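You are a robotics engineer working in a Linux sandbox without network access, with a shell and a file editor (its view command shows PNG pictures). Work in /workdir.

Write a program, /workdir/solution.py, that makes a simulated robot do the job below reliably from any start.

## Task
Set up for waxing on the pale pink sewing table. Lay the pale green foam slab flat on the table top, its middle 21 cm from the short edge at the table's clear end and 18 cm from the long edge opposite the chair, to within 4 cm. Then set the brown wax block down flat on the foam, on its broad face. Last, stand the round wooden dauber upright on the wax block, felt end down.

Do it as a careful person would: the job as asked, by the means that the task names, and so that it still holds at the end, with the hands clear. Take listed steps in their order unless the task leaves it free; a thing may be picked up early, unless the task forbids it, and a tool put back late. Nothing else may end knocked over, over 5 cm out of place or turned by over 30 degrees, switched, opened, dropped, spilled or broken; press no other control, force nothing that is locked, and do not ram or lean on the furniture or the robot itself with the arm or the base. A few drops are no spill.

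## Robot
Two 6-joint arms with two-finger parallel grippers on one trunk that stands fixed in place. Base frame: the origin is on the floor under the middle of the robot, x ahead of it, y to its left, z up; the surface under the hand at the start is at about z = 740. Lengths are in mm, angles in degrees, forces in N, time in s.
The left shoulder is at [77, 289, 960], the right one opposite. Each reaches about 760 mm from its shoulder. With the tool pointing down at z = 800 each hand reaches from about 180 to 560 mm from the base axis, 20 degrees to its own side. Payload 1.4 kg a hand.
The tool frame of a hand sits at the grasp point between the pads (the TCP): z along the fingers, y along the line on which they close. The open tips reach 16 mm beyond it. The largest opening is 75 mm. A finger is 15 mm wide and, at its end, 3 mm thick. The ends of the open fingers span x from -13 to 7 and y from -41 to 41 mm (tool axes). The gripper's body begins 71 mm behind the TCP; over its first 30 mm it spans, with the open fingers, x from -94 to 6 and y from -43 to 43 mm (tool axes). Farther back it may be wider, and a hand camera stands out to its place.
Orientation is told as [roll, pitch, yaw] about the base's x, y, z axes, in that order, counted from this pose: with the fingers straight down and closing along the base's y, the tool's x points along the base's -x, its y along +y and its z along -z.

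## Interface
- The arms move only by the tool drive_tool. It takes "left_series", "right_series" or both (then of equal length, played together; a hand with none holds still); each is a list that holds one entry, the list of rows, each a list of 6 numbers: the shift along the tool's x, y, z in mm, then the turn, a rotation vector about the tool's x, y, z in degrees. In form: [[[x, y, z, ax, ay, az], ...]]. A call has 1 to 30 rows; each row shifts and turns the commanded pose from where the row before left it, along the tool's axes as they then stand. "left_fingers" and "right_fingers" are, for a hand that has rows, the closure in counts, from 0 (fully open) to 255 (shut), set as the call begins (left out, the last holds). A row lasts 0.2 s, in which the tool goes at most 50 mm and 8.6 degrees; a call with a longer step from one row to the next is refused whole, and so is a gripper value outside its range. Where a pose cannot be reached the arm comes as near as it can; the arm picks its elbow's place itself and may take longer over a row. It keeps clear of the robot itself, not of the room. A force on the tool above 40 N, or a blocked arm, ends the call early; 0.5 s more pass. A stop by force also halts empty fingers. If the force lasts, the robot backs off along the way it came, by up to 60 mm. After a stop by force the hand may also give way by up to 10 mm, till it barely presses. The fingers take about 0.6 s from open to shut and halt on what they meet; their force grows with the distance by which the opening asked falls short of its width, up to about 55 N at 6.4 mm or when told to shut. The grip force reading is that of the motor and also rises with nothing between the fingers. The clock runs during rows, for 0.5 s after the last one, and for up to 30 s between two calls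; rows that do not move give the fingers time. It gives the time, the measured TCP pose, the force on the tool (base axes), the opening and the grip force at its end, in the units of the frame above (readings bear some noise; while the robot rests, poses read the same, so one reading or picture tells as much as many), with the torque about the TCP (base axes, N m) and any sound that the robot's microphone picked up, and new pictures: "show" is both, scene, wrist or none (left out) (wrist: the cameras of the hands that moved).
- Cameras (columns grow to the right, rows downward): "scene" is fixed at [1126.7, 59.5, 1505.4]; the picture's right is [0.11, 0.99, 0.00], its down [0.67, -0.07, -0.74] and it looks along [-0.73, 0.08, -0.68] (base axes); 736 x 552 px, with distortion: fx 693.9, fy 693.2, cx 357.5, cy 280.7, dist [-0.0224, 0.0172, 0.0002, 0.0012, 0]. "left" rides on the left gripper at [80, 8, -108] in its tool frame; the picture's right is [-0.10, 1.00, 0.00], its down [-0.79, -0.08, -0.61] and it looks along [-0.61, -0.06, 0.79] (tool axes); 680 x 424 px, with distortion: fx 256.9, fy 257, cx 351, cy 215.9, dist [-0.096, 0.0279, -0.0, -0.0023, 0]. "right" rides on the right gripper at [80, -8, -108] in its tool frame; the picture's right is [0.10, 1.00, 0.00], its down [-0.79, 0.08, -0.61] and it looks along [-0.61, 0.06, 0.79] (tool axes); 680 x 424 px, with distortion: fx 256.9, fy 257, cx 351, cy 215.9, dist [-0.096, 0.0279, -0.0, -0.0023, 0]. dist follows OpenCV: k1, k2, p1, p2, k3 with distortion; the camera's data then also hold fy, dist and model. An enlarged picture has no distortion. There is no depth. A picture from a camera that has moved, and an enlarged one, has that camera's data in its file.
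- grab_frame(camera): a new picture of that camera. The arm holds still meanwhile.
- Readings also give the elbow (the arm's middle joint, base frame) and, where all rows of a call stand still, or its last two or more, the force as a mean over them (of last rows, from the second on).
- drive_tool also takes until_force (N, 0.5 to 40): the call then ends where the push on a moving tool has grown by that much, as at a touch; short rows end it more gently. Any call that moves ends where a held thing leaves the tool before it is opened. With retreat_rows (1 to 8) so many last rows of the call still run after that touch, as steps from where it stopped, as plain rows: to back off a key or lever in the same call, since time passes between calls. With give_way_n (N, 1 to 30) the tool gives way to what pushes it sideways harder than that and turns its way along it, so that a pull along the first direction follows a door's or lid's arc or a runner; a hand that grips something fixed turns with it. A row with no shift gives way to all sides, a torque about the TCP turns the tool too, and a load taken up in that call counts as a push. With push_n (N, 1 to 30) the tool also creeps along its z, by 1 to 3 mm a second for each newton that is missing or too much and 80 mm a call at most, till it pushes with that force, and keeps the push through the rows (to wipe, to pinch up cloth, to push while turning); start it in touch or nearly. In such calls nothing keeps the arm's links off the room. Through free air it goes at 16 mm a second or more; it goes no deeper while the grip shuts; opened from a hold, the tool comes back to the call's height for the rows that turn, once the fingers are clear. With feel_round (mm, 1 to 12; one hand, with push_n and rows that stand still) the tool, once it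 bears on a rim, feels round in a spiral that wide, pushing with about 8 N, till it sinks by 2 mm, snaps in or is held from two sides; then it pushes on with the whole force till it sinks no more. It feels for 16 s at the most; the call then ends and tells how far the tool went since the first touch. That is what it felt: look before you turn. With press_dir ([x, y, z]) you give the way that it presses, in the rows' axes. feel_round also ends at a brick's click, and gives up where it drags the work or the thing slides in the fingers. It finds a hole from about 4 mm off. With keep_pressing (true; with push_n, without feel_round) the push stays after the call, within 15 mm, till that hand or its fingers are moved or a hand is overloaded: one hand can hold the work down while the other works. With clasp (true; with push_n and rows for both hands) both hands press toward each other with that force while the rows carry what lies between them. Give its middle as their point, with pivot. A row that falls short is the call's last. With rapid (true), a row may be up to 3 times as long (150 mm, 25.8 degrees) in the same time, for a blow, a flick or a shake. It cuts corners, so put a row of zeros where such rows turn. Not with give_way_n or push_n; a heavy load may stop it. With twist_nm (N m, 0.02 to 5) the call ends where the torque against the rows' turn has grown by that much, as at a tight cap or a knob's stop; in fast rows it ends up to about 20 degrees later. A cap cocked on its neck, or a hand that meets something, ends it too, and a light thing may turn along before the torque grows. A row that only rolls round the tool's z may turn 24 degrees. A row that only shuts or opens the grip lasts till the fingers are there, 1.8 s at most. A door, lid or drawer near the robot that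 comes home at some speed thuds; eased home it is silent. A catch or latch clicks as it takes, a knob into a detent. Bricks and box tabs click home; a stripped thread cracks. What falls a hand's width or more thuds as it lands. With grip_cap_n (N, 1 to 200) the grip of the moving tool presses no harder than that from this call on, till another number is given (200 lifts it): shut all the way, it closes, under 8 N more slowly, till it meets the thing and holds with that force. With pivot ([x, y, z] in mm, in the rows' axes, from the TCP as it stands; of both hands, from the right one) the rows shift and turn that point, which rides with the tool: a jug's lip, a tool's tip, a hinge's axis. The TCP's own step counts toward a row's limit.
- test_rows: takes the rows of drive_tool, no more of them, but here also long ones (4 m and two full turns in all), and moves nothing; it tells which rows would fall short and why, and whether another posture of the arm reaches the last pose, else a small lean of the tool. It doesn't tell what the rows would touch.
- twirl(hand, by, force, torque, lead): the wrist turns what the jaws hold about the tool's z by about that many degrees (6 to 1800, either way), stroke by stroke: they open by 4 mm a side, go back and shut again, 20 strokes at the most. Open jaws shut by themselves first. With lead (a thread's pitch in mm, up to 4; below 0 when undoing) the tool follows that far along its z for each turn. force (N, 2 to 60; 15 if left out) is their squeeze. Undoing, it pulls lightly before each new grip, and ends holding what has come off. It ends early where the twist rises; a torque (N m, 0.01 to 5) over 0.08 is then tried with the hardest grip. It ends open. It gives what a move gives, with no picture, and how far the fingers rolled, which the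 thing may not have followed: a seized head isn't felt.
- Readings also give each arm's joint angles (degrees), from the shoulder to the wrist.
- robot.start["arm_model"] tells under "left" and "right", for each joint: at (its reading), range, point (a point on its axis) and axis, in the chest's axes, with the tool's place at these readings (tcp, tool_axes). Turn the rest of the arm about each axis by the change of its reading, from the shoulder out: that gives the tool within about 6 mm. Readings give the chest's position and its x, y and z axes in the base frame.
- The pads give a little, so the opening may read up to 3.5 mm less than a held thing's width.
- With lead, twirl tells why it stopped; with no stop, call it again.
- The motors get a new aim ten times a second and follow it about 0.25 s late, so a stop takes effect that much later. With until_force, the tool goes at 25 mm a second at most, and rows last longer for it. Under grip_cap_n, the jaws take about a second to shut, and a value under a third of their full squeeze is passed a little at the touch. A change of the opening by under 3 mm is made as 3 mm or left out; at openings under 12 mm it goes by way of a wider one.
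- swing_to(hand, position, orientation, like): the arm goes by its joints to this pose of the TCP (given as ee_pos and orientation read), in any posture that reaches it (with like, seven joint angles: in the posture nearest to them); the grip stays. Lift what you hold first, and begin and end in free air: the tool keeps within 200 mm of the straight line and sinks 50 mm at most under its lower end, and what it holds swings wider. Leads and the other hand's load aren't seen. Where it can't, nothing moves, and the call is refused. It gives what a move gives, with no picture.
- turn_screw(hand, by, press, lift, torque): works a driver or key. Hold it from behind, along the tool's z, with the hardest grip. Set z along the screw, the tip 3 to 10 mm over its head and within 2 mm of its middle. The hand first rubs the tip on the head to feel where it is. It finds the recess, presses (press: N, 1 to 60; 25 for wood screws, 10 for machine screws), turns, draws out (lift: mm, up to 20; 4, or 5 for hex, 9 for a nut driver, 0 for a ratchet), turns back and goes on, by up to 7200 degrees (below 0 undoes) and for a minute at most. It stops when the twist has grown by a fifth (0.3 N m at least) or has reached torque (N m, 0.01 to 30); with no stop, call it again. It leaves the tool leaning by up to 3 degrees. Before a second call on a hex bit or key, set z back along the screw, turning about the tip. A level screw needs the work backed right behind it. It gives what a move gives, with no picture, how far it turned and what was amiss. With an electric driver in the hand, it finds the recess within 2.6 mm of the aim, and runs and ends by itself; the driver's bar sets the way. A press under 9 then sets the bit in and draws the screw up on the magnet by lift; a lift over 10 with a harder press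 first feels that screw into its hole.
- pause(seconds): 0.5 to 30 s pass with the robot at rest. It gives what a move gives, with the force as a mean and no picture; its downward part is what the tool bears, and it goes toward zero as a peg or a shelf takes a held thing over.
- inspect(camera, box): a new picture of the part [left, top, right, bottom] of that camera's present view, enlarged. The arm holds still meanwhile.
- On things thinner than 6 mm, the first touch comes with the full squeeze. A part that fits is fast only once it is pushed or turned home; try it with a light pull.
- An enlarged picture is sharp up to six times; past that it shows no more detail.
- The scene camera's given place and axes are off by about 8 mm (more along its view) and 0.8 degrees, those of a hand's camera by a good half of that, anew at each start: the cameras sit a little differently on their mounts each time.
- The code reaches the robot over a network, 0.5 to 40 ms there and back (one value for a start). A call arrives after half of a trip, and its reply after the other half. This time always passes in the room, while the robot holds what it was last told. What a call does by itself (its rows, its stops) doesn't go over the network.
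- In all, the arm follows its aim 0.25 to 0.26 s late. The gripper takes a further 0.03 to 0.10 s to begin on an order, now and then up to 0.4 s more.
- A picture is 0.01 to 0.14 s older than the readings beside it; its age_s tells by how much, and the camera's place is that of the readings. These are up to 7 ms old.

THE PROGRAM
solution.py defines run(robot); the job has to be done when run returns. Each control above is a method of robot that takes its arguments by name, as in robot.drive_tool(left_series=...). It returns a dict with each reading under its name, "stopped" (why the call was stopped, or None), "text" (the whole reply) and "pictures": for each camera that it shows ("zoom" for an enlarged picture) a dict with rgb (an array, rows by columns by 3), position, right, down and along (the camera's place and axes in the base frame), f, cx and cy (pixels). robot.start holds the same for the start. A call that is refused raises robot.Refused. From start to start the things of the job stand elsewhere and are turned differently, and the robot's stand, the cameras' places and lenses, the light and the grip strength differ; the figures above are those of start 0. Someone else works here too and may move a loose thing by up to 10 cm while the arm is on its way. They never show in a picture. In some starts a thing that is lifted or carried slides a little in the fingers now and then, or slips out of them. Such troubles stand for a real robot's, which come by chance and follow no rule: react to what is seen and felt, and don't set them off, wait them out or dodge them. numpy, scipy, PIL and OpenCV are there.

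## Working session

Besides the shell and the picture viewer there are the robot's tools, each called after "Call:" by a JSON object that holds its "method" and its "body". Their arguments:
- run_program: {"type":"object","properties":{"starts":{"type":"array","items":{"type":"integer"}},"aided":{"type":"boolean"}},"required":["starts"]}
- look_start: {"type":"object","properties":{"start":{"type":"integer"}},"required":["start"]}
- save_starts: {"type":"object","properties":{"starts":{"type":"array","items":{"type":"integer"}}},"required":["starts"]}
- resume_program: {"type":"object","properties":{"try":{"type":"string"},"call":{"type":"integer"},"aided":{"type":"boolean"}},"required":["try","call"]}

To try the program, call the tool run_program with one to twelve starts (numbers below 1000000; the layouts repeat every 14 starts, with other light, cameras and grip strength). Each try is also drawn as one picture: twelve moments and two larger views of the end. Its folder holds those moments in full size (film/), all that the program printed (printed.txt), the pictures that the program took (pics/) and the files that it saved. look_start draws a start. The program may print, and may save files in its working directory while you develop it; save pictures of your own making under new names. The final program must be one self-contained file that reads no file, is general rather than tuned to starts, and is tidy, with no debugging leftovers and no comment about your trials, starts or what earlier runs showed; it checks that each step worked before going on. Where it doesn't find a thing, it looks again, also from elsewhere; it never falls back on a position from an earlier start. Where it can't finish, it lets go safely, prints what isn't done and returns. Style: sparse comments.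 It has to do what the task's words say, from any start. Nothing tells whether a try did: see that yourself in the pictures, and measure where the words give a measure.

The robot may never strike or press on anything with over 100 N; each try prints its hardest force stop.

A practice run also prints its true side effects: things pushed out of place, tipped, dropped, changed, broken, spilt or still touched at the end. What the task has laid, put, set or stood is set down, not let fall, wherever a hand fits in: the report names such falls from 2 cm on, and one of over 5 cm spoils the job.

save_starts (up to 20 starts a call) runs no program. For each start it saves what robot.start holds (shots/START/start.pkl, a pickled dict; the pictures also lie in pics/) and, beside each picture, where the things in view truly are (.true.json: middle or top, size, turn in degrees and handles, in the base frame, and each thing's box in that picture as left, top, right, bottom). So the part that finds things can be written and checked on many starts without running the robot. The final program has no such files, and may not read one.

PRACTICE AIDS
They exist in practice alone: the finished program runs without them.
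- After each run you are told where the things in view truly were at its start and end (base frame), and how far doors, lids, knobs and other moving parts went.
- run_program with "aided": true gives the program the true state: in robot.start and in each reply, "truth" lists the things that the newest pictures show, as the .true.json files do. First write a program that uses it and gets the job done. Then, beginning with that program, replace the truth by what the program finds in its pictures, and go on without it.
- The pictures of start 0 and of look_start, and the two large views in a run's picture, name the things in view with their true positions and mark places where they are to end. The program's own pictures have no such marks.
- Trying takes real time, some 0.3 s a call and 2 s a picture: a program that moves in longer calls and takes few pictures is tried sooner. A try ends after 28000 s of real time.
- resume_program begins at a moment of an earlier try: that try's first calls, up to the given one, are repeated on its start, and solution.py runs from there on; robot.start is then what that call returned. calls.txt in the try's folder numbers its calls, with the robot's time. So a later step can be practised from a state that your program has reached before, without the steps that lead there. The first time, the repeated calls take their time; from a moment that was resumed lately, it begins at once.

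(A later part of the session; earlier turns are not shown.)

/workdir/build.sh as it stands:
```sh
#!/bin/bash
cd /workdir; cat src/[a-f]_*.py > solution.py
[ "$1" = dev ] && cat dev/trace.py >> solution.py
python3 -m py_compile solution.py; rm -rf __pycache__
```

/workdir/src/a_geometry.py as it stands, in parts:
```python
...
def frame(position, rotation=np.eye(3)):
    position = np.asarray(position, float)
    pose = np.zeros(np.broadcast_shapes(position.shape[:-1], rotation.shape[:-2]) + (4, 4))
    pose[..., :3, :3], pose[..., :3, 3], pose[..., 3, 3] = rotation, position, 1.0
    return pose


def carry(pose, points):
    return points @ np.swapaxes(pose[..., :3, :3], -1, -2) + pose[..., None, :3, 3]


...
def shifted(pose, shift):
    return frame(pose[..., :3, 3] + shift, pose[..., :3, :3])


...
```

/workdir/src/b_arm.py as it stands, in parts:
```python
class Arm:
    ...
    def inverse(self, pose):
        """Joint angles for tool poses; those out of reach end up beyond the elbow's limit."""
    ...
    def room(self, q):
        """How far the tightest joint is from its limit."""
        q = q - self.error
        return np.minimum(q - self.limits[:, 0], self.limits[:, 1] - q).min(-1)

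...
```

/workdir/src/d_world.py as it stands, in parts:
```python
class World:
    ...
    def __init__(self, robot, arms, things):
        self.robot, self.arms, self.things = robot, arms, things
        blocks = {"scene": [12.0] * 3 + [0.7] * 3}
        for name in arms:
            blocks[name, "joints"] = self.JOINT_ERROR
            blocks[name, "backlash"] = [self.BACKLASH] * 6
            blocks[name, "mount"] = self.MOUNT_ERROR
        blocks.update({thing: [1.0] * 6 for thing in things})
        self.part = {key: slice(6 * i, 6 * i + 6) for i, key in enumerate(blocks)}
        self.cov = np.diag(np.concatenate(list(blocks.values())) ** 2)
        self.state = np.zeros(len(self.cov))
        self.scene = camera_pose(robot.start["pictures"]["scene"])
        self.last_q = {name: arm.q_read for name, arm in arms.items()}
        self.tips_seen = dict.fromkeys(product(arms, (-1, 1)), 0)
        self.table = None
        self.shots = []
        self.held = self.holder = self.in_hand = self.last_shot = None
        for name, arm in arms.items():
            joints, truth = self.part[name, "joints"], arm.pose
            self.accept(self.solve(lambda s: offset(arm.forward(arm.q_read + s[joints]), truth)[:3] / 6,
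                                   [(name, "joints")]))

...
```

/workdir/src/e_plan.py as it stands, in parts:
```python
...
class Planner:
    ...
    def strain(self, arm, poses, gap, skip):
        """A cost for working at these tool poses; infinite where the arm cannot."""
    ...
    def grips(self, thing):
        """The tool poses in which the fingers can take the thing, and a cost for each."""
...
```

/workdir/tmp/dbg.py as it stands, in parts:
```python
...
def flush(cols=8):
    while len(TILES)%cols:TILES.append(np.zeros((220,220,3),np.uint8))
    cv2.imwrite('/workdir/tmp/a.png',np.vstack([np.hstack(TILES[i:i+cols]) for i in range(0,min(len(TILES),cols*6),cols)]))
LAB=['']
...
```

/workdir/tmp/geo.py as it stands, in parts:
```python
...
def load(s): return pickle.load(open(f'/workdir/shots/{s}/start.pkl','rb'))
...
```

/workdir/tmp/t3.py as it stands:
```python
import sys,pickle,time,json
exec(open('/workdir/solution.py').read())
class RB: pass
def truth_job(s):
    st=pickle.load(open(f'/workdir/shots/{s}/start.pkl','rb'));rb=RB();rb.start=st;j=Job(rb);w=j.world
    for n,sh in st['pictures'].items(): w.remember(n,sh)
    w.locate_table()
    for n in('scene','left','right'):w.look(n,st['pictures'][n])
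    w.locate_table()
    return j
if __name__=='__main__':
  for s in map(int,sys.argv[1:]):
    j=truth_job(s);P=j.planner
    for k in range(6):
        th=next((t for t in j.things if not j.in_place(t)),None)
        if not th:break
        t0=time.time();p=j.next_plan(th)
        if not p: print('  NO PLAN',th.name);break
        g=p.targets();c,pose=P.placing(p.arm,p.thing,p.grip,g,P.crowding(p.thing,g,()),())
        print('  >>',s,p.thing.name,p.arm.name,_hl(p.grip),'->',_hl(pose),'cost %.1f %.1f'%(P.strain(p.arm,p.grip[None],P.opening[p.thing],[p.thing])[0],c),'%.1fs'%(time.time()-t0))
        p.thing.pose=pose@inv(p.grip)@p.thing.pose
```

```bash
cd /workdir/tmp; python3 - <<'E' | tail -32
from t3 import *
j=truth_job(0);P=j.planner;f=j.foam
G,l=P.grips(f);a=j.arms['left']
around = [G, G @ frame(-60 * Z), shifted(G, 45 * Z)]
q=a.inverse(np.array(around));print(q.shape,q[:,16],a.room(q).min(0));print(a.inverse(G[16]))
print(P.strain(a,G,75,[f]))
E
```

```text
  0   0.0 table [422.6  19.5 740. ] 220 
  0   0.0 look s F [677 -40 751] t0 | W [318 -36 751] t0 | D [ 550 -156  773] t0
  0   0.0 look l F [673 -46 751] t0 | W [311 -44 751] t0 | d  t0
  0   0.0 look r F [673 -42 751] t0 | W [311 -39 751] t0 | D [ 544 -159  773] t0
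  0   0.0 table [416.6  42.9 740. ] 312 
(3, 24, 6) [[ 23.7 127.   13.8   1.2  76.5 -16.5]
 [ 22.4 125.7  13.8   2.8  75.7 -17.6]
 [ 23.7 124.1  13.8   4.1  76.5 -16.5]] [ -5.9 -20.8  -5.9 -53.1  -5.9 -22.   -5.9 -53.6  -5.9 -23.2  -5.9 -54.   -5.9 -24.6  -5.9 -54.6  -7.8 -26.   -5.9 -55.1 -13.1 -27.7  -5.9 -55.8]
[ 19.8  71.1  48.9  22.8  74.2 -19.7]
[inf inf inf inf inf inf inf inf inf inf inf inf inf inf inf inf inf inf inf inf inf inf inf inf]
```

```bash
cd /workdir; sed -i 's/    return points @ np.swapaxes(pose/    return np.atleast_2d(points) @ np.swapaxes(pose/' src/a_geometry.py; ./build.sh dev; cd tmp; python3 t3.py $(seq 0 13) | grep -v "look\|table"
```

```text
  >> 0 foam slab left [636.  59. 760.] h-45 l40 -> [334. 112. 760.] h-15 l40 cost 0.0 3.8 0.0s
  >> 0 wax block left [307. -41. 760.] h36 l-0 -> [413.  40. 782.] h36 l0 cost 0.0 7.9 0.2s
  >> 0 dauber right [ 540. -163.  792.] h45 l10 -> [413.  39. 836.] h45 l10 cost 0.0 2.5 0.2s
  >> 1 foam slab left [635. 129. 761.] h-44 l35 -> [379. 215. 760.] h-44 l35 cost 0.0 2.7 0.0s
  >> 1 wax block right [489. -95. 761.] h37 l20 -> [412. 111. 783.] h37 l20 cost 0.0 8.7 0.0s
  >> 1 dauber right [ 558. -212.  791.] h75 l25 -> [416. 111. 835.] h75 l25 cost 0.0 3.6 0.1s
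  >> 2 foam slab left [638.  55. 760.] h-45 l40 -> [383. 143. 760.] h-45 l40 cost 0.0 2.7 0.0s
  >> 2 wax block right [ 464. -200.  760.] h90 l5 -> [420.  37. 782.] h90 l5 cost 0.0 9.2 0.1s
  >> 2 dauber right [ 595. -270.  791.] h45 l20 -> [417.  38. 835.] h45 l20 cost 0.0 3.6 0.2s
  >> 3 foam slab left [639.  57. 760.] h-46 l40 -> [385. 146. 760.] h-46 l40 cost 0.0 2.7 0.0s
  >> 3 wax block right [ 453. -205.  761.] h69 l10 -> [419.  40. 783.] h69 l10 cost 0.0 9.0 0.1s
  >> 3 dauber right [ 572. -269.  791.] h60 l15 -> [419.  40. 836.] h60 l15 cost 0.0 3.5 0.2s
  >> 4 foam slab left [605. 168. 761.] h-44 l35 -> [429. 250. 761.] h-89 l35 cost 0.0 3.1 0.0s
  >> 4 wax block left [416.   1. 760.] h-98 l-0 -> [385. 156. 782.] h-98 l-0 cost 0.0 8.1 0.1s
  >> 4 dauber right [547. -91. 791.] h75 l25 -> [384. 148. 835.] h75 l25 cost 0.0 2.9 0.1s
  >> 5 wax block left [493.  82. 760.] h-7 l5 -> [518. 253. 760.] h-7 l5 cost 0.0 1.7 0.3s
  >> 5 foam slab left [638. 130. 761.] h-44 l35 -> [354. 200. 761.] h-29 l35 cost 2.0 3.3 0.0s
  >> 5 wax block left [518. 253. 760.] h-7 l-0 -> [412. 114. 782.] h-7 l-0 cost 0.2 8.2 0.1s
  >> 5 dauber right [ 592. -156.  791.] h30 l25 -> [412. 111. 835.] h30 l25 cost 0.0 3.2 0.1s
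  >> 6 foam slab left [640. 131. 761.] h-45 l35 -> [381. 217. 760.] h-45 l35 cost 0.0 2.7 0.0s
  >> 6 wax block left [ 473. -106.  761.] h-46 l25 -> [412. 121. 783.] h-46 l25 cost 0.0 8.9 0.1s
  >> 6 dauber right [ 633. -155.  790.] h15 l30 -> [413. 115. 834.] h15 l30 cost 0.0 3.5 0.1s
  >> 7 foam slab left [610.  99. 761.] h-45 l35 -> [351. 182. 760.] h-45 l35 cost 0.0 2.7 0.0s
  >> 7 wax block right [ 412. -158.  760.] h-58 l-0 -> [386.  85. 782.] h-58 l-0 cost 0.0 9.2 0.1s
  >> 7 dauber right [ 596. -164.  791.] h15 l20 -> [383.  80. 835.] h15 l20 cost 0.2 3.3 0.1s
  >> 8 foam slab right [608. -38. 761.] h45 l35 -> [380.  42. 760.] h60 l35 cost 0.0 2.8 0.0s
  >> 8 wax block left [463. -28. 761.] h-47 l15 -> [385. 153. 783.] h-47 l15 cost 0.0 8.5 0.1s
  >> 8 dauber right [ 586. -176.  791.] h60 l25 -> [387. 144. 835.] h60 l25 cost 0.0 3.8 0.1s
  >> 9 foam slab left [606.  95. 761.] h-45 l35 -> [352. 179. 761.] h-45 l35 cost 0.0 2.7 0.0s
  >> 9 wax block right [ 431. -142.  761.] h-7 l10 -> [383.  79. 783.] h-7 l10 cost 0.0 8.8 0.1s
  >> 9 dauber right [ 567. -204.  791.] h60 l15 -> [386.  74. 836.] h60 l15 cost 0.0 3.4 0.2s
  >> 10 foam slab left [638. 133. 761.] h-44 l35 -> [487. 197. 760.] h-104 l35 cost 0.0 4.3 0.0s
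  >> 10 wax block left [418. -26. 760.] h-79 l5 -> [419. 118. 782.] h-79 l5 cost 0.0 8.0 0.1s
  >> 10 dauber right [ 533. -191.  795.] h-90 l-15 -> [419. 119. 839.] h-75 l-15 cost 0.0 8.8 0.1s
  >> 11 foam slab left [603.  92. 761.] h-45 l35 -> [349. 179. 760.] h-45 l35 cost 0.0 2.7 0.0s
  >> 11 wax block right [481. -87. 761.] h59 l10 -> [382.  74. 783.] h59 l10 cost 0.0 8.4 0.0s
  >> 11 dauber right [ 518. -246.  792.] h45 l10 -> [381.  75. 836.] h45 l10 cost 0.0 3.9 0.1s
  >> 12 foam slab left [602.  95. 761.] h-45 l35 -> [399. 185. 761.] h-75 l35 cost 0.0 3.0 0.1s
  >> 12 wax block right [448. -67. 761.] h57 l10 -> [378.  76. 783.] h57 l10 cost 0.0 8.1 0.1s
  >> 12 dauber right [ 426. -164.  794.] h-60 l-10 -> [378.  86. 838.] h-60 l-10 cost 0.0 3.4 0.2s
  >> 13 foam slab left [636. 124. 761.] h-45 l35 -> [384. 212. 761.] h-45 l35 cost 0.0 2.7 0.0s
  >> 13 wax block right [ 440. -141.  761.] h60 l20 -> [418. 107. 783.] h60 l20 cost 0.0 9.0 0.0s
  >> 13 dauber right [ 586. -202.  791.] h60 l25 -> [419. 108. 835.] h60 l25 cost 0.0 3.6 0.1s
```

Call:
{"method": "run_program", "body": {"starts": [1,4], "aided": true}}

```text
start 1: the program ran to its end; ended at 128 s after 85 calls; force stops 0; side effects: none; picture: runs/008_start1/film.png
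truly, at the start (base frame, mm): foam block middle [673.0, 28.0, 751.0]; second sewing table top top [523.0, 297.0, 740.0], turned -135.0 degrees; leather wax block middle [495.0, -92.0, 751.0], turned 37.0 degrees; felt dauber middle [559.0, -209.0, 773.0], turned -84.0 degrees
truly, at the end (base frame, mm): foam block middle [426.0, 117.0, 751.0]; second sewing table top top [523.0, 297.0, 740.0], turned -135.0 degrees; leather wax block middle [427.0, 119.0, 772.0], turned 37.0 degrees; felt dauber middle [428.0, 121.0, 816.0], turned -84.0 degrees
 r F [ 3 -2  1]/ t1 | W*[ 3 -4  2]/1 t0 | d [-1 -5  0]/0 t0 | ih [ 2.2 -1.1  8.5] [ 35.   2. -94.]
 58  90.3 look s F [ 3 -2  1]/ t1 | w*[ 3 -4  2]/1 t0 | D [-1 -5  0]/0 t0 | ih [ 2.2 -1.1  8.5] [ 35.   2. -94.]
 58  90.3 release [428. 115. 783.] h36 l20
 60  93.4 reach right [428. 115. 781.] h36 l20 miss [ 1.4  1.3  2.3  0.2 -0.2 -0. ] F [-2.3, -2.4, 0.9]
 61  95.3 fingers right (70.0,) 69.5 0.0
 63  97.8 look s F [ 3 -2  1]/ t1 | W [ 3 -3  2]/0 t0 | D [-1 -5  0]/0 t0
 63  97.8 PICK right dauber [ 607. -218.  790.] h45 l25
 64 100.0 fingers right (62.0,) 61.6 0.1
 65 104.1 travel right [ 589. -236.  845.] h45 l25 miss [ 5.4  0.1  6.2  0.1 -1.4  0. ]
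 66 104.1 look r F [ 2 -3  1]/ t1 | W [ 1 -4  1]/0 t1 | D [-4 -7  0]/0 t0
 67 104.1 look s F [ 2 -3  1]/ t1 | W [ 1 -4  1]/0 t1 | D [-4 -7  0]/0 t0
 68 106.6 reach right [ 596. -228.  813.] h45 l25 miss [-1.   0.4  0.3  0.1  0.3  0.2] F [-5.7, -1.1, 0.7]
 69 106.6 look r F [ 2 -3  1]/ t1 | W [ 2 -4  2]/0 t1 | D [-4 -7  0]/0 t0
 70 106.6 look s F [ 2 -3  1]/ t1 | W [ 2 -4  2]/0 t1 | d [-4 -7  0]/0 t0
 71 109.0 reach right [ 604. -220.  790.] h45 l25 miss [ 0.1 -0.4  0.4 -0.1 -0.1 -0.1] F [-7.4, -2.2, -0.3]
 72 109.0 look r f [ 2 -3  1]/ t1 | W [ 1 -4  2]/0 t0 | D [-4 -7  0]/0 t0
 73 112.6 fingers right (0, 25) 32.8 23.0
 74 114.3 reach right [ 606. -220.  808.] h45 l25 miss [-3.2  0.7 -2.7 -0.1  0.6  0.1] F [1.0, -0.4, -2.6]
 75 114.3 look r F [ 2 -3  1]/ t1 | W [ 2 -4  2]/0 t0 | D*[-5 -8  2]/1 t0 | ih [ 5.9 -0.1 15.3] [ 30.  30. -91.]
 75 114.3 release [429. 115. 834.] h45 l25
 76 120.0 travel right [429. 115. 869.] h45 l25 miss [-0.5 -0.6  1.4  0.1  0.2  0.2]
 77 120.0 look r F [ 1 -3  2]/ t1 | W [ 1 -4  2]/0 t0 | D*[ 2 -5  3]/1 t0 | ih [ 6.1 -0.2 15.6] [ 30.  30. -90.]
 78 120.0 look s F [ 1 -3  2]/ t1 | W [ 1 -4  2]/0 t0 | d*[ 2 -5  3]/1 t1 | ih [ 6.1 -0.2 15.6] [ 30.  30. -90.]
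 78 120.0 release [428. 116. 835.] h45 l25
 79 121.9 reach right [428. 116. 847.] h45 l25 miss [ 0.4 -0.8 -1.3 -0.3  0.2 -0.1] F [-1.1, -1.9, -0.2]
 80 121.9 look r F [ 1 -3  2]/ t1 | W [ 1 -4  2]/0 t0 | D*[ 1 -5  2]/0 t0 | ih [ 6.4 -0.3 15.3] [ 31.  32. -89.]
 81 121.9 look s F [ 1 -3  2]/ t1 | W [ 1 -4  2]/0 t0 | d*[ 1 -5  2]/0 t2 | ih [ 6.4 -0.3 15.3] [ 31.  32. -89.]
 81 121.9 release [428. 116. 835.] h45 l27
 82 123.9 reach right [428. 116. 833.] h45 l27 miss [-0.4 -1.   2.2  0.  -0.1 -0. ] F [4.8, 4.9, 0.6]
 83 125.8 fingers right (62.0,) 61.8 0.0
 85 128.3 look s F [ 1 -3  2]/ t1 | W [ 2 -3  2]/0 t0 | D [ 2 -5  2]/0 t2
Done.

start 4: the program ran to its end; ended at 138 s after 100 calls; force stops 0; side effects: wax block is still touched; picture: runs/008_start4/film.png
truly, at the start (base frame, mm): foam block middle [638.0, 63.0, 751.0]; second sewing table top top [488.0, 332.0, 740.0], turned -135.0 degrees; leather wax block middle [414.0, -6.0, 751.0], turned -98.0 degrees; felt dauber middle [545.0, -90.0, 773.0], turned 149.0 degrees
truly, at the end (base frame, mm): foam block middle [383.0, 146.0, 751.0]; second sewing table top top [488.0, 332.0, 740.0], turned -135.0 degrees; leather wax block middle [435.0, -34.0, 783.0], turned -129.0 degrees; felt dauber middle [545.0, -90.0, 773.0], turned 149.0 degrees
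.1 -29.2   1.1   1.    0.1] F [-1.6, 2.1, -4.3]
 77 111.2 look l f [-1  7  1]/ t0 | W*[-1  5  1]/4 t4 | D [-3  5  0]/0 t0 | ih [-3.4  0.   6.1] [   1.   -0. -100.]
 77 111.2 release [431. -26. 757.] h-113 l-0
 78 113.3 travel left [431. -26. 792.] h-113 l-0 miss [ -6.3   6.2 -17.1   2.4   2.1  -0. ]
 79 113.3 look l f [-1  7  1]/ t0 | W*[-3  5  2]/3 t3 | D [-3  5  0]/0 t0 | ih [-3.9  0.4  7.5] [   2.    0. -100.]
 80 113.3 look s F [-2  7  1]/ t0 | w*[-3  5  2]/3 t2 | D [-3  5  0]/0 t0 | ih [-3.9  0.4  7.5] [   2.    0. -100.]
 80 113.3 release [432. -26. 759.] h-128 l-1
 81 118.1 reach left [432. -26. 771.] h-128 l-1 miss [-0.4  0.4  0.1 -0.1  0.3  0.2] F [3.9, -5.1, -1.9]
 82 118.1 look l f [-2  7  1]/ t0 | W*[-3  5  1]/1 t0 | D [-3  5  0]/0 t0 | ih [-3.2  0.3  8.1] [   2.    0. -100.]
 83 118.1 look s F [-2  7  1]/ t0 | w*[-3  5  1]/1 t0 | D [-3  5  0]/0 t0 | ih [-3.2  0.3  8.1] [   2.    0. -100.]
 83 118.1 release [432. -26. 759.] h-128 l-1
 84 120.4 reach left [432. -26. 757.] h-128 l-1 miss [ 1.6 -0.2  2.5  0.2  0.1 -0. ] F [-3.7, 6.0, 1.4]
 85 122.4 fingers left (70.0,) 69.6 0.1
 87 124.9 look s F [-2  7  1]/ t0 | W [-5  5  0]/0 t1 | D [-3  5  0]/0 t0
 87 124.9 PICK left wax block [433. -26. 759.] h-128 l-0
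 88 126.4 travel left [433. -27. 819.] h-128 l-0 miss [-0.6 -2.1  1.3 -0.1 -0.2 -0.6]
 89 126.4 look l f [-2  7  1]/ t0 | W [-3  5  0]/0 t1 | D [-3  5  0]/0 t0
 90 126.4 look s F [-2  7  1]/ t0 | W [-4  5  0]/0 t1 | D [-3  5  0]/0 t0
 91 128.5 reach left [434. -26. 784.] h-128 l0 miss [ 0.1  0.5  3.1 -0.7 -0.3  0.5] F [-4.5, 4.0, 2.4]
 92 128.5 look l f [-2  7  1]/ t0 | W [-4  5  0]/0 t1 | D [-3  5  0]/0 t1
 93 128.5 look s F [-3  6  1]/ t0 | W [-4  5  0]/0 t1 | D [-3  5  0]/0 t0
 94 131.0 reach left [434. -26. 760.] h-128 l-0 miss [ 1.7  0.  -0.4  0.1 -0.2 -0.2] F [0.4, -0.1, 1.1]
 95 131.0 look l f [-3  6  1]/ t0 | W [-4  5  0]/0 t1 | D [-3  5  0]/0 t1
 96 134.2 fingers left (0, 25) 44.5 22.8
 97 135.9 reach left [435. -24. 775.] h-129 l-0 miss [-0.5  1.  -4.2  0.4  0.4  0.1] F [0.3, 0.2, -2.5]
 98 135.9 look l f [-3  6  1]/ t0 | W*[-3  5  1]/1 t2 | D [-3  5  0]/0 t1 | ih [-6.  -0.1  4.6] [   2.    1. -100.]
Setback: there is no room for the wax block
 99 137.9 reach left [435. -23. 788.] h-129 l-0 miss [ 0.8 -0.3  1.2 -0.1 -0.2  0. ] F [0.8, -2.1, -2.5]
100 137.9 look l f [-3  6  0]/ t0 | W*[-4  6  1]/0 t1 | D [-3  5  0]/0 t1 | ih [-6.1 -0.   4.6] [   2.    1. -100.]
Setback: there is no room for the wax block
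Not in place: wax block, dauber
```

```bash
cd /workdir; head -70 runs/008_start1/printed.txt | cut -c1-190; echo; sed -n 20,62p runs/008_start4/printed.txt | cut -c1-190
```

```text
  0   0.0 table [384.6 106.9 740. ] 248 [419. 115. 740.]
  0   0.0 look s F [-26  -3   0]/ t0 | W [-26  -5   0]/0 t0 | D [-23  -4   0]/0 t0
  0   0.0 look l F [-1 -1  0]/ t0 | W [-1 -1  0]/0 t0 | D [ 0 -1  0]/0 t0
  0   0.0 look r f [-1  1  0]/ t0 | W [0 1 0]/0 t0 | D [0 1 0]/0 t0
  0   0.0 table [417.  115.1 740. ] 329 [419. 115. 740.]
  2  12.5 travel right [463. -39. 903.] h-1 l20 miss [ 1.4  0.7 -1.5  0.2 -0.3 -0.1]
  3  12.5 look r F [-2  2  0]/ t0 | W [-3  2  0]/0 t0 | D [-3  3  0]/0 t0
  4  16.2 travel right [ 500. -102.  903.] h59 l20 miss [-1.1  0.1  1.6 -0.4  0.1  0.2]
  5  16.2 look r F [-1  1  0]/ t0 | W [-3  2  0]/0 t0 | d [-3  2  0]/0 t0
  7  23.9 travel left [508.  28. 903.] h-65 l20 miss [-0.  -2.5  0.2 -0.2 -0.1  0.3]
  8  23.9 look l F [ 2 -2  0]/ t0 | W [ 0 -1  0]/0 t0 | D [-1 -1  0]/0 t0
  9  27.6 travel left [464. -30. 903.] h-5 l20 miss [-0.9  0.4 -3.  -0.   0.7 -0.3]
 10  27.6 look l F [ 4 -4  0]/ t0 | W [ 2 -2  0]/0 t0 | D [ 1 -3  0]/0 t0
 10  27.6 table [417.3 112.5 740. ] 334 [419. 115. 740.]
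 11  27.6 look s F [ 3 -4  0]/ t0 | W [ 2 -2  0]/0 t0 | D [ 1 -3  0]/0 t0
 11  27.6 PICK left foam slab [641. 125. 761.] h-45 l35
 12  33.9 travel left [616. 149. 810.] h-45 l35 miss [-0.6  1.   0.6  0.6 -0.2  0.3]
 13  33.9 look l F [ 3 -3  0]/ t0 | W [ 2 -2  0]/0 t0 | D [ 1 -3  0]/0 t0
 14  33.9 look s F [ 3 -3  0]/ t0 | W [ 2 -2  0]/0 t0 | D [ 1 -3  0]/0 t0
 15  35.8 reach left [630. 135. 781.] h-45 l35 miss [-0.5 -0.2  1.9 -0.5 -0.1 -0.3] F [-11.0, 2.9, 1.1]
 16  35.8 look l F [ 3 -3  0]/ t0 | W [ 2 -2  0]/0 t0 | D [ 1 -3  0]/0 t0
 17  35.8 look s F [ 3 -3  0]/ t0 | W [ 2 -2  0]/0 t0 | D [ 1 -3  0]/0 t0
 20  40.3 reach left [640. 125. 761.] h-45 l35 miss [-3.2  0.4 -0.2  0.4  0.7 -0. ] F [-1.0, 0.5, -2.0]
 21  40.3 look l F [ 4 -4  0]/ t0 | W [ 2 -2  0]/0 t0 | D [ 1 -3  0]/0 t0
 23  43.1 reach left [641. 125. 761.] h-45 l35 miss [-1.6 -0.4  1.1 -0.   0.4  0.1] F [-7.6, 1.9, 0.6]
 24  46.4 fingers left (0, 200) 3.1 58.2
 25  48.1 reach left [643. 122. 785.] h-46 l36 miss [-3.5  1.1 -8.9  0.2  1.   0. ] F [4.6, -1.1, -2.5]
 26  48.1 look l f*[ 3 -8  8]/ t1 | W [ 2 -2  0]/0 t0 | D [ 2 -3  0]/0 t0 | ih [-73.8 -44.   64.6] [ 41.  40. -82.] | [759, 759, 754, 758]
 26  48.1 release [381. 213. 762.] h-46 l35
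 27  52.4 travel left [381. 213. 797.] h-46 l35 miss [-4.   2.6 -2.1  0.7  0.2  0.4]
 28  52.4 look l f*[-3 -8 15]/ t1 | w [ 2 -2  0]/0 t0 | d [ 2 -3  0]/0 t0 | ih [-73.8 -44.   64.6] [ 41.  40. -82.] | [759, 772, 775, 771]
 29  52.4 look s f*[ -3 -10  14]/ t1 | W [ 2 -2  0]/0 t0 | D [ 2 -3  0]/0 t0 | ih [-73.8 -44.   64.6] [ 41.  40. -82.] | [759, 772, 775, 771]
 29  52.4 release [380. 213. 762.] h-45 l35
 30  54.6 reach left [380. 213. 774.] h-45 l35 miss [-2.2  0.7 -1.   0.2  0.5 -0. ] F [-1.2, 0.3, 2.1]
 31  54.6 look l f*[ 1 -9  5]/ t1 | w [ 2 -3  0]/0 t0 | D [ 2 -3  0]/0 t0 | ih [-73.8 -44.   64.6] [ 41.  40. -82.] | [759, 757, 753, 757]
 32  54.6 look s f*[ 1 -9  5]/ t0 | W [ 2 -3  0]/0 t0 | D [ 2 -3  0]/0 t0 | ih [-73.8 -44.   64.6] [ 41.  40. -82.] | [759, 757, 753, 757]
 32  54.6 release [380. 213. 762.] h-45 l35
 34  58.3 reach left [380. 213. 760.] h-45 l35 miss [ 3.2 -1.7  3.  -0.6 -1.   0. ] F [-1.3, 0.3, 9.0]
 35  60.4 fingers left (75.0,) 74.8 0.0
 37  62.9 look s F [ 6 -2  3]/ t1 | W [ 2 -3  0]/0 t0 | D [ 2 -3  0]/0 t0
 37  62.9 PICK right wax block [492. -99. 761.] h36 l20
 38  65.0 fingers right (70.0,) 69.9 0.2
 40  71.8 travel right [ 476. -111.  818.] h36 l20 miss [ 2.5  1.3  0.5  0.2 -0.5  0.2]
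 41  71.8 look r F [ 3 -1  0]/ t1 | W [ 1 -3  0]/0 t0 | D [ 0 -2  0]/0 t0
 42  71.8 look s F [ 3 -2  1]/ t1 | W [ 1 -4  0]/0 t0 | D [ 0 -4  0]/0 t0
 43  74.1 reach right [ 484. -105.  785.] h36 l20 miss [-0.6  1.  -0.2 -0.1  0.1  0.1] F [-3.6, -1.9, 0.9]
 44  74.1 look r F [ 3 -2  0]/ t1 | W [ 0 -4  0]/0 t0 | D [-1 -5  0]/0 t0
 45  74.1 look s F [ 3 -2  0]/ t1 | w [ 0 -4  0]/0 t0 | D [-1 -5  0]/0 t0
 46  76.7 reach right [ 490. -100.  761.] h36 l20 miss [ 0.7 -0.3  0.3 -0.1  0.1  0. ] F [-3.8, -2.5, 1.1]
 47  76.7 look r F [ 3 -1  0]/ t1 | W [ 0 -4  0]/0 t0 | D [-1 -5  0]/0 t0
 48  80.0 fingers right (0, 25) 44.6 23.3
 49  81.7 reach right [495. -99. 779.] h36 l20 miss [-4.5 -2.2 -4.4 -0.4  0.7 -0. ] F [2.1, 0.2, -2.4]
 50  81.7 look r F [ 3 -1  0]/ t1 | W*[ 0 -4  1]/1 t0 | D [-1 -5  0]/0 t0 | ih [ 1.7 -0.3  9. ] [ 35.   1. -94.]
 50  81.7 release [427. 115. 782.] h36 l21
 51  86.0 travel right [427. 115. 817.] h36 l21 miss [-0.9 -0.   2.6 -0.   0.3  0.3]
 52  86.0 look r F [ 3 -2  1]/ t1 | W*[ 1 -3  3]/0 t0 | d [-1 -5  0]/0 t0 | ih [ 1.8 -0.6  8.7] [ 35.   2. -94.]
 53  86.0 look s F [ 3 -2  1]/ t1 | w*[ 1 -3  3]/0 t1 | D [-1 -5  0]/0 t0 | ih [ 1.8 -0.6  8.7] [ 35.   2. -94.]
 53  86.0 release [427. 115. 783.] h36 l21
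 56  90.3 reach right [427. 115. 795.] h36 l21 miss [-1.2 -1.8 -5.9 -0.1  0.1 -0.1] F [3.5, 3.4, -2.8]
 57  90.3 look r F [ 3 -2  1]/ t1 | W*[ 3 -4  2]/1 t0 | d [-1 -5  0]/0 t0 | ih [ 2.2 -1.1  8.5] [ 35.   2. -94.]
 58  90.3 look s F [ 3 -2  1]/ t1 | w*[ 3 -4  2]/1 t0 | D [-1 -5  0]/0 t0 | ih [ 2.2 -1.1  8.5] [ 35.   2. -94.]
 58  90.3 release [428. 115. 783.] h36 l20
 60  93.4 reach right [428. 115. 781.] h36 l20 miss [ 1.4  1.3  2.3  0.2 -0.2 -0. ] F [-2.3, -2.4, 0.9]
 61  95.3 fingers right (70.0,) 69.5 0.0
 63  97.8 look s F [ 3 -2  1]/ t1 | W [ 3 -3  2]/0 t0 | D [-1 -5  0]/0 t0
 63  97.8 PICK right dauber [ 607. -218.  790.] h45 l25
 64 100.0 fingers right (62.0,) 61.6 0.1
 65 104.1 travel right [ 589. -236.  845.] h45 l25 miss [ 5.4  0.1  6.2  0.1 -1.4  0. ]
 66 104.1 look r F [ 2 -3  1]/ t1 | W [ 1 -4  1]/0 t1 | D [-4 -7  0]/0 t0
 67 104.1 look s F [ 2 -3  1]/ t1 | W [ 1 -4  1]/0 t1 | D [-4 -7  0]/0 t0

 16  37.4 reach left [590. 178. 781.] h-44 l35 miss [ 0.4 -1.3  0.2  0.  -0.2  0. ] F [-0.6, 0.3, 1.7]
 17  37.4 look l F [-1  5  0]/ t0 | w [-2  3  0]/0 t1 | D [-1  4  0]/0 t0
 18  37.4 look s f [-1  4  0]/ t0 | w [-2  3  0]/0 t1 | D [-1  4  0]/0 t0
 19  39.9 reach left [600. 167. 761.] h-44 l35 miss [-0.2  1.7 -0.7 -0.   0.3  0.1] F [-6.3, 1.0, 0.9]
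 20  39.9 look l F [-1  4  0]/ t0 | w [-2  3  0]/0 t1 | D [-1  4  0]/0 t0
 21  43.1 fingers left (0, 200) 6.3 36.2
 22  44.8 reach left [604. 169. 781.] h-44 l35 miss [-4.3  0.9 -7.   0.1  1.  -0. ] F [2.0, -0.2, -1.3]
 23  44.8 look l f*[ 3  2 11]/ t0 | W [644 324  24]/0 t90 | D [-1  4  0]/0 t0 | ih [-75.7 -47.1  63.3] [ 40.  40. -82.] | [751, 761, 752, 751]
 23  44.8 release [347. 255. 760.] h-44 l35
 24  49.2 travel left [347. 255. 795.] h-44 l35 miss [-2.1 -0.4 -2.   0.3  0.4 -0.5]
 25  49.2 look l f*[ 0  3 21]/ t1 | w [644 324  24]/0 t90 | d [-1  4  0]/0 t0 | ih [-75.7 -47.1  63.3] [ 40.  40. -82.] | [760, 778, 771, 748]
 26  49.2 look s f*[ 0  2 21]/ t1 | W [-2  2  0]/0 t0 | D [-1  3  0]/0 t0 | ih [-75.7 -47.1  63.3] [ 40.  40. -82.] | [760, 778, 771, 748]
 26  49.2 release [432. 251. 760.] h-90 l35
 27  54.8 travel left [432. 251. 772.] h-90 l35 miss [-3.7  1.   2.   0.1  0.3  0.4]
 28  54.8 look l f*[-3  2 13]/ t0 | w [-3  3  0]/0 t0 | D [-2  4  0]/0 t0 | ih [-75.7 -47.1  63.3] [ 40.  40. -82.] | [763, 753, 752, 751]
 29  54.8 look s f*[-3  2 13]/ t0 | W [-3  4  0]/0 t0 | D [-2  4  0]/0 t0 | ih [-75.7 -47.1  63.3] [ 40.  40. -82.] | [764, 753, 752, 751]
 29  54.8 release [431. 251. 760.] h-90 l35
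 31  58.8 reach left [431. 251. 758.] h-90 l35 miss [ 1.4 -1.4  3.6 -0.7 -0.5 -0.2] F [1.0, 0.8, 7.4]
 32  60.9 fingers left (75.0,) 74.9 0.0
 34  63.5 look s F [0 7 2]/ t0 | W [-3  4  0]/0 t0 | D [-2  4  0]/0 t0
 34  63.5 PICK left wax block [412.   2. 760.] h-98 l-0
 35  65.7 fingers left (70.0,) 70.0 0.1
 36  69.0 travel left [412.   2. 820.] h-98 l-0 miss [ 0.9 -1.7  1.7 -0.3 -0.2  0.3]
 37  69.0 look l f [-1  8  2]/ t0 | W [-4  4  0]/0 t0 | D [-3  5  0]/0 t0
 38  69.0 look s F [-1  8  2]/ t0 | W [-4  4  0]/0 t0 | D [-3  5  0]/0 t0
 39  71.2 reach left [411.   2. 785.] h-98 l-0 miss [-0.9  0.9 -1.5  0.2  0.1  0.1] F [-1.3, 1.4, 1.6]
 40  71.2 look l f [-1  8  2]/ t0 | W [-4  5  0]/0 t0 | D [-3  5  0]/0 t0
 41  71.2 look s F [-1  7  2]/ t0 | W [-4  5  0]/0 t0 | D [-3  5  0]/0 t0
 44  75.8 reach left [411.   3. 760.] h-98 l0 miss [-1.2  0.9 -3.3  0.1  0.2 -0.1] F [-1.8, 1.7, 0.9]
 45  75.8 look l f [-1  8  2]/ t0 | W [-4  5  0]/0 t0 | D [-3  5  0]/0 t0
 47  78.3 reach left [411.   3. 760.] h-98 l0 miss [ 1.3 -0.4  1.2 -0.1 -0.1  0.2] F [2.0, -1.5, -0.3]
 48  81.5 fingers left (0, 25) 44.5 22.6
 49  83.2 reach left [411.   3. 776.] h-98 l0 miss [-1.9  2.3 -3.8  0.5  0.5 -0. ] F [0.3, 0.6, -3.3]
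 50  83.2 look l f [-1  8  2]/ t0 | W*[-3  6  1]/1 t0 | D [-3  5  0]/0 t0 | ih [-3.4 -0.   6. ] [   1.   -0. -100.]
Setback: there is no room for the wax block
 51  85.2 reach left [409.   5. 790.] h-98 l-0 miss [ 0.2 -0.4  0.6 -0.  -0.   0. ] F [-0.5, -0.8, -2.4]
 52  85.2 look l f [-1  7  2]/ t0 | W*[-4  5  1]/1 t1 | D [-3  5  0]/0 t0 | ih [-3.4  0.1  6.1] [   1.   -1. -100.]
Setback: there is no room for the wax block
 53  87.2 reach left [409.   5. 809.] h-98 l-0 miss [-1.1  1.4 -0.1  0.   0.1 -0. ] F [0.8, 0.6, -2.5]
 54  87.2 look l f [-1  7  2]/ t0 | W*[-3  6  1]/1 t1 | D [-3  5  0]/0 t0 | ih [-3.4  0.1  6.1] [   1.   -1. -100.]
Setback: there is no room for the wax block
 55  89.1 reach left [408.   6. 827.] h-98 l-0 miss [ 1.2 -1.3 -1.2 -0.  -0.1 -0.1] F [0.3, 0.2, -2.6]
 56  89.1 look l f [-1  7  2]/ t0 | W*[-3  5  1]/1 t1 | D [-3  5  0]/0 t0 | ih [-3.4  0.1  6.1] [   1.   -1. -100.]
```

View /workdir/runs/008_start1/film.png

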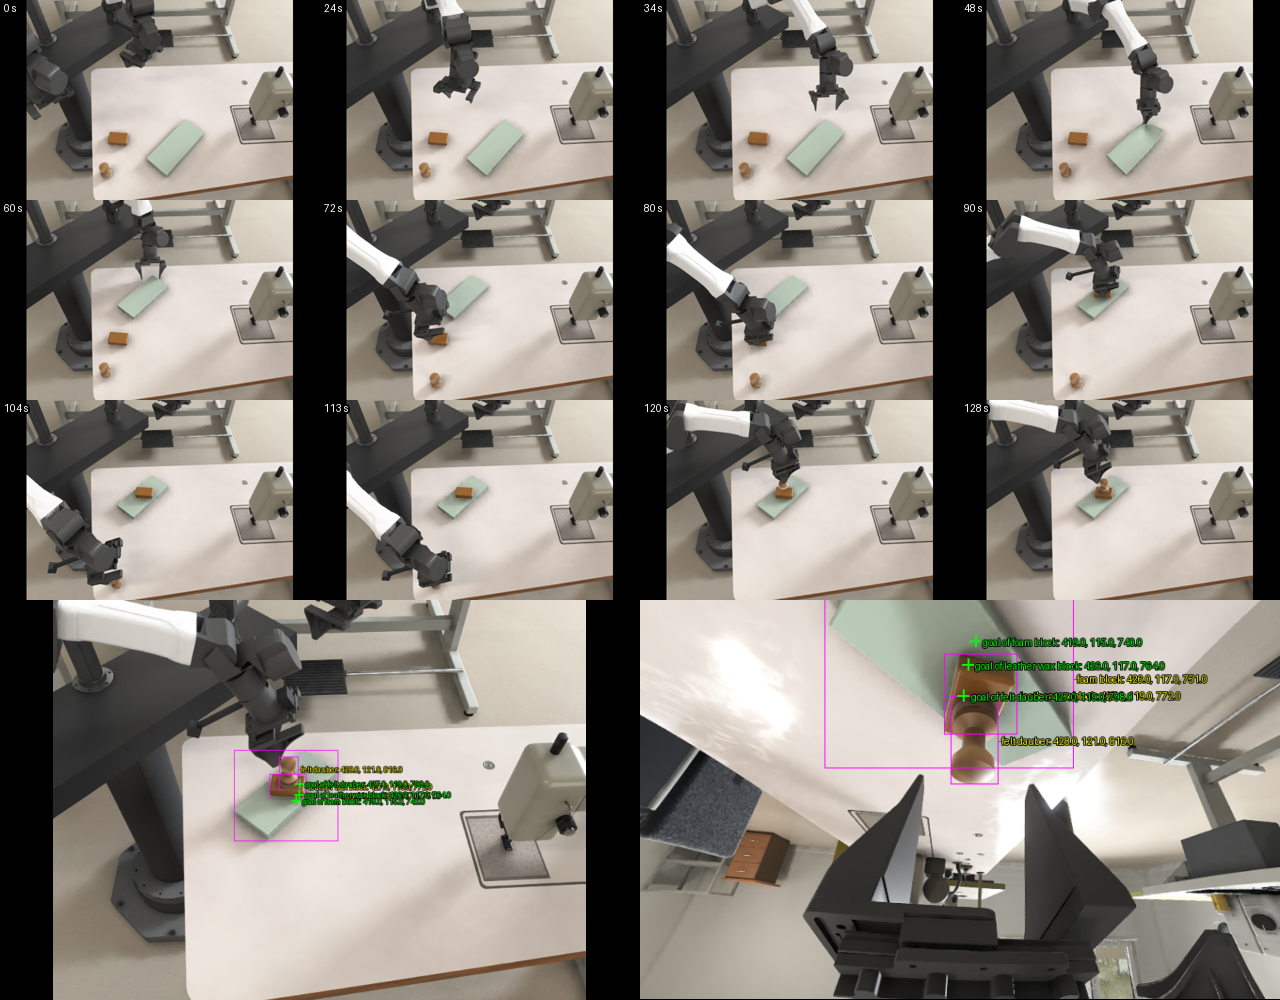

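```bash
cd /workdir; ls runs/008_start1/pics | head -30 | tr '\n' ' '; cat > tmp/pics.py <<'E'
import sys,pickle,cv2,numpy as np
# pics.py RUN COLS WIDTH call...
L=pickle.load(open(f'/workdir/runs/{sys.argv[1]}/log.pkl','rb'));cols,W=int(sys.argv[2]),int(sys.argv[3]);T=[]
for a in sys.argv[4:]:
    n=int(a)
    for c,p in L[n][2]['pictures'].items():
        im=cv2.resize(np.ascontiguousarray(p['rgb'][...,::-1]),(W,int(W*.66)),interpolation=cv2.INTER_AREA);cv2.putText(im,f'{n} {c}',(3,14),0,.5,(0,0,255),1);T.append(im)
while len(T)%cols:T.append(T[0]*0)
cv2.imwrite('/workdir/tmp/a.png',np.vstack([np.hstack(T[i:i+cols]) for i in range(0,len(T),cols)]))
E
python3 tmp/pics.py 008_start1 3 520 21 26 28 31 29 37; cp tmp/a.png tmp/b.png;  python3 tmp/pics.py 008_start4 3 520 20 23 25 26 34 37
```

```text
000_left.json 000_left.png 000_right.json 000_right.png 000_scene.json 000_scene.png 004_right.json 004_right.png 007_right.json 007_right.png 011_left.json 011_left.png 013_left.json 013_left.png 014_scene.json 014_scene.png 016_left.json 016_left.png 017_scene.json 017_scene.png 019_left.json 019_left.png 020_scene.json 020_scene.png 024_left.json 024_left.png 031_left.json 031_left.png 033_left.json 033_left.png 
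```

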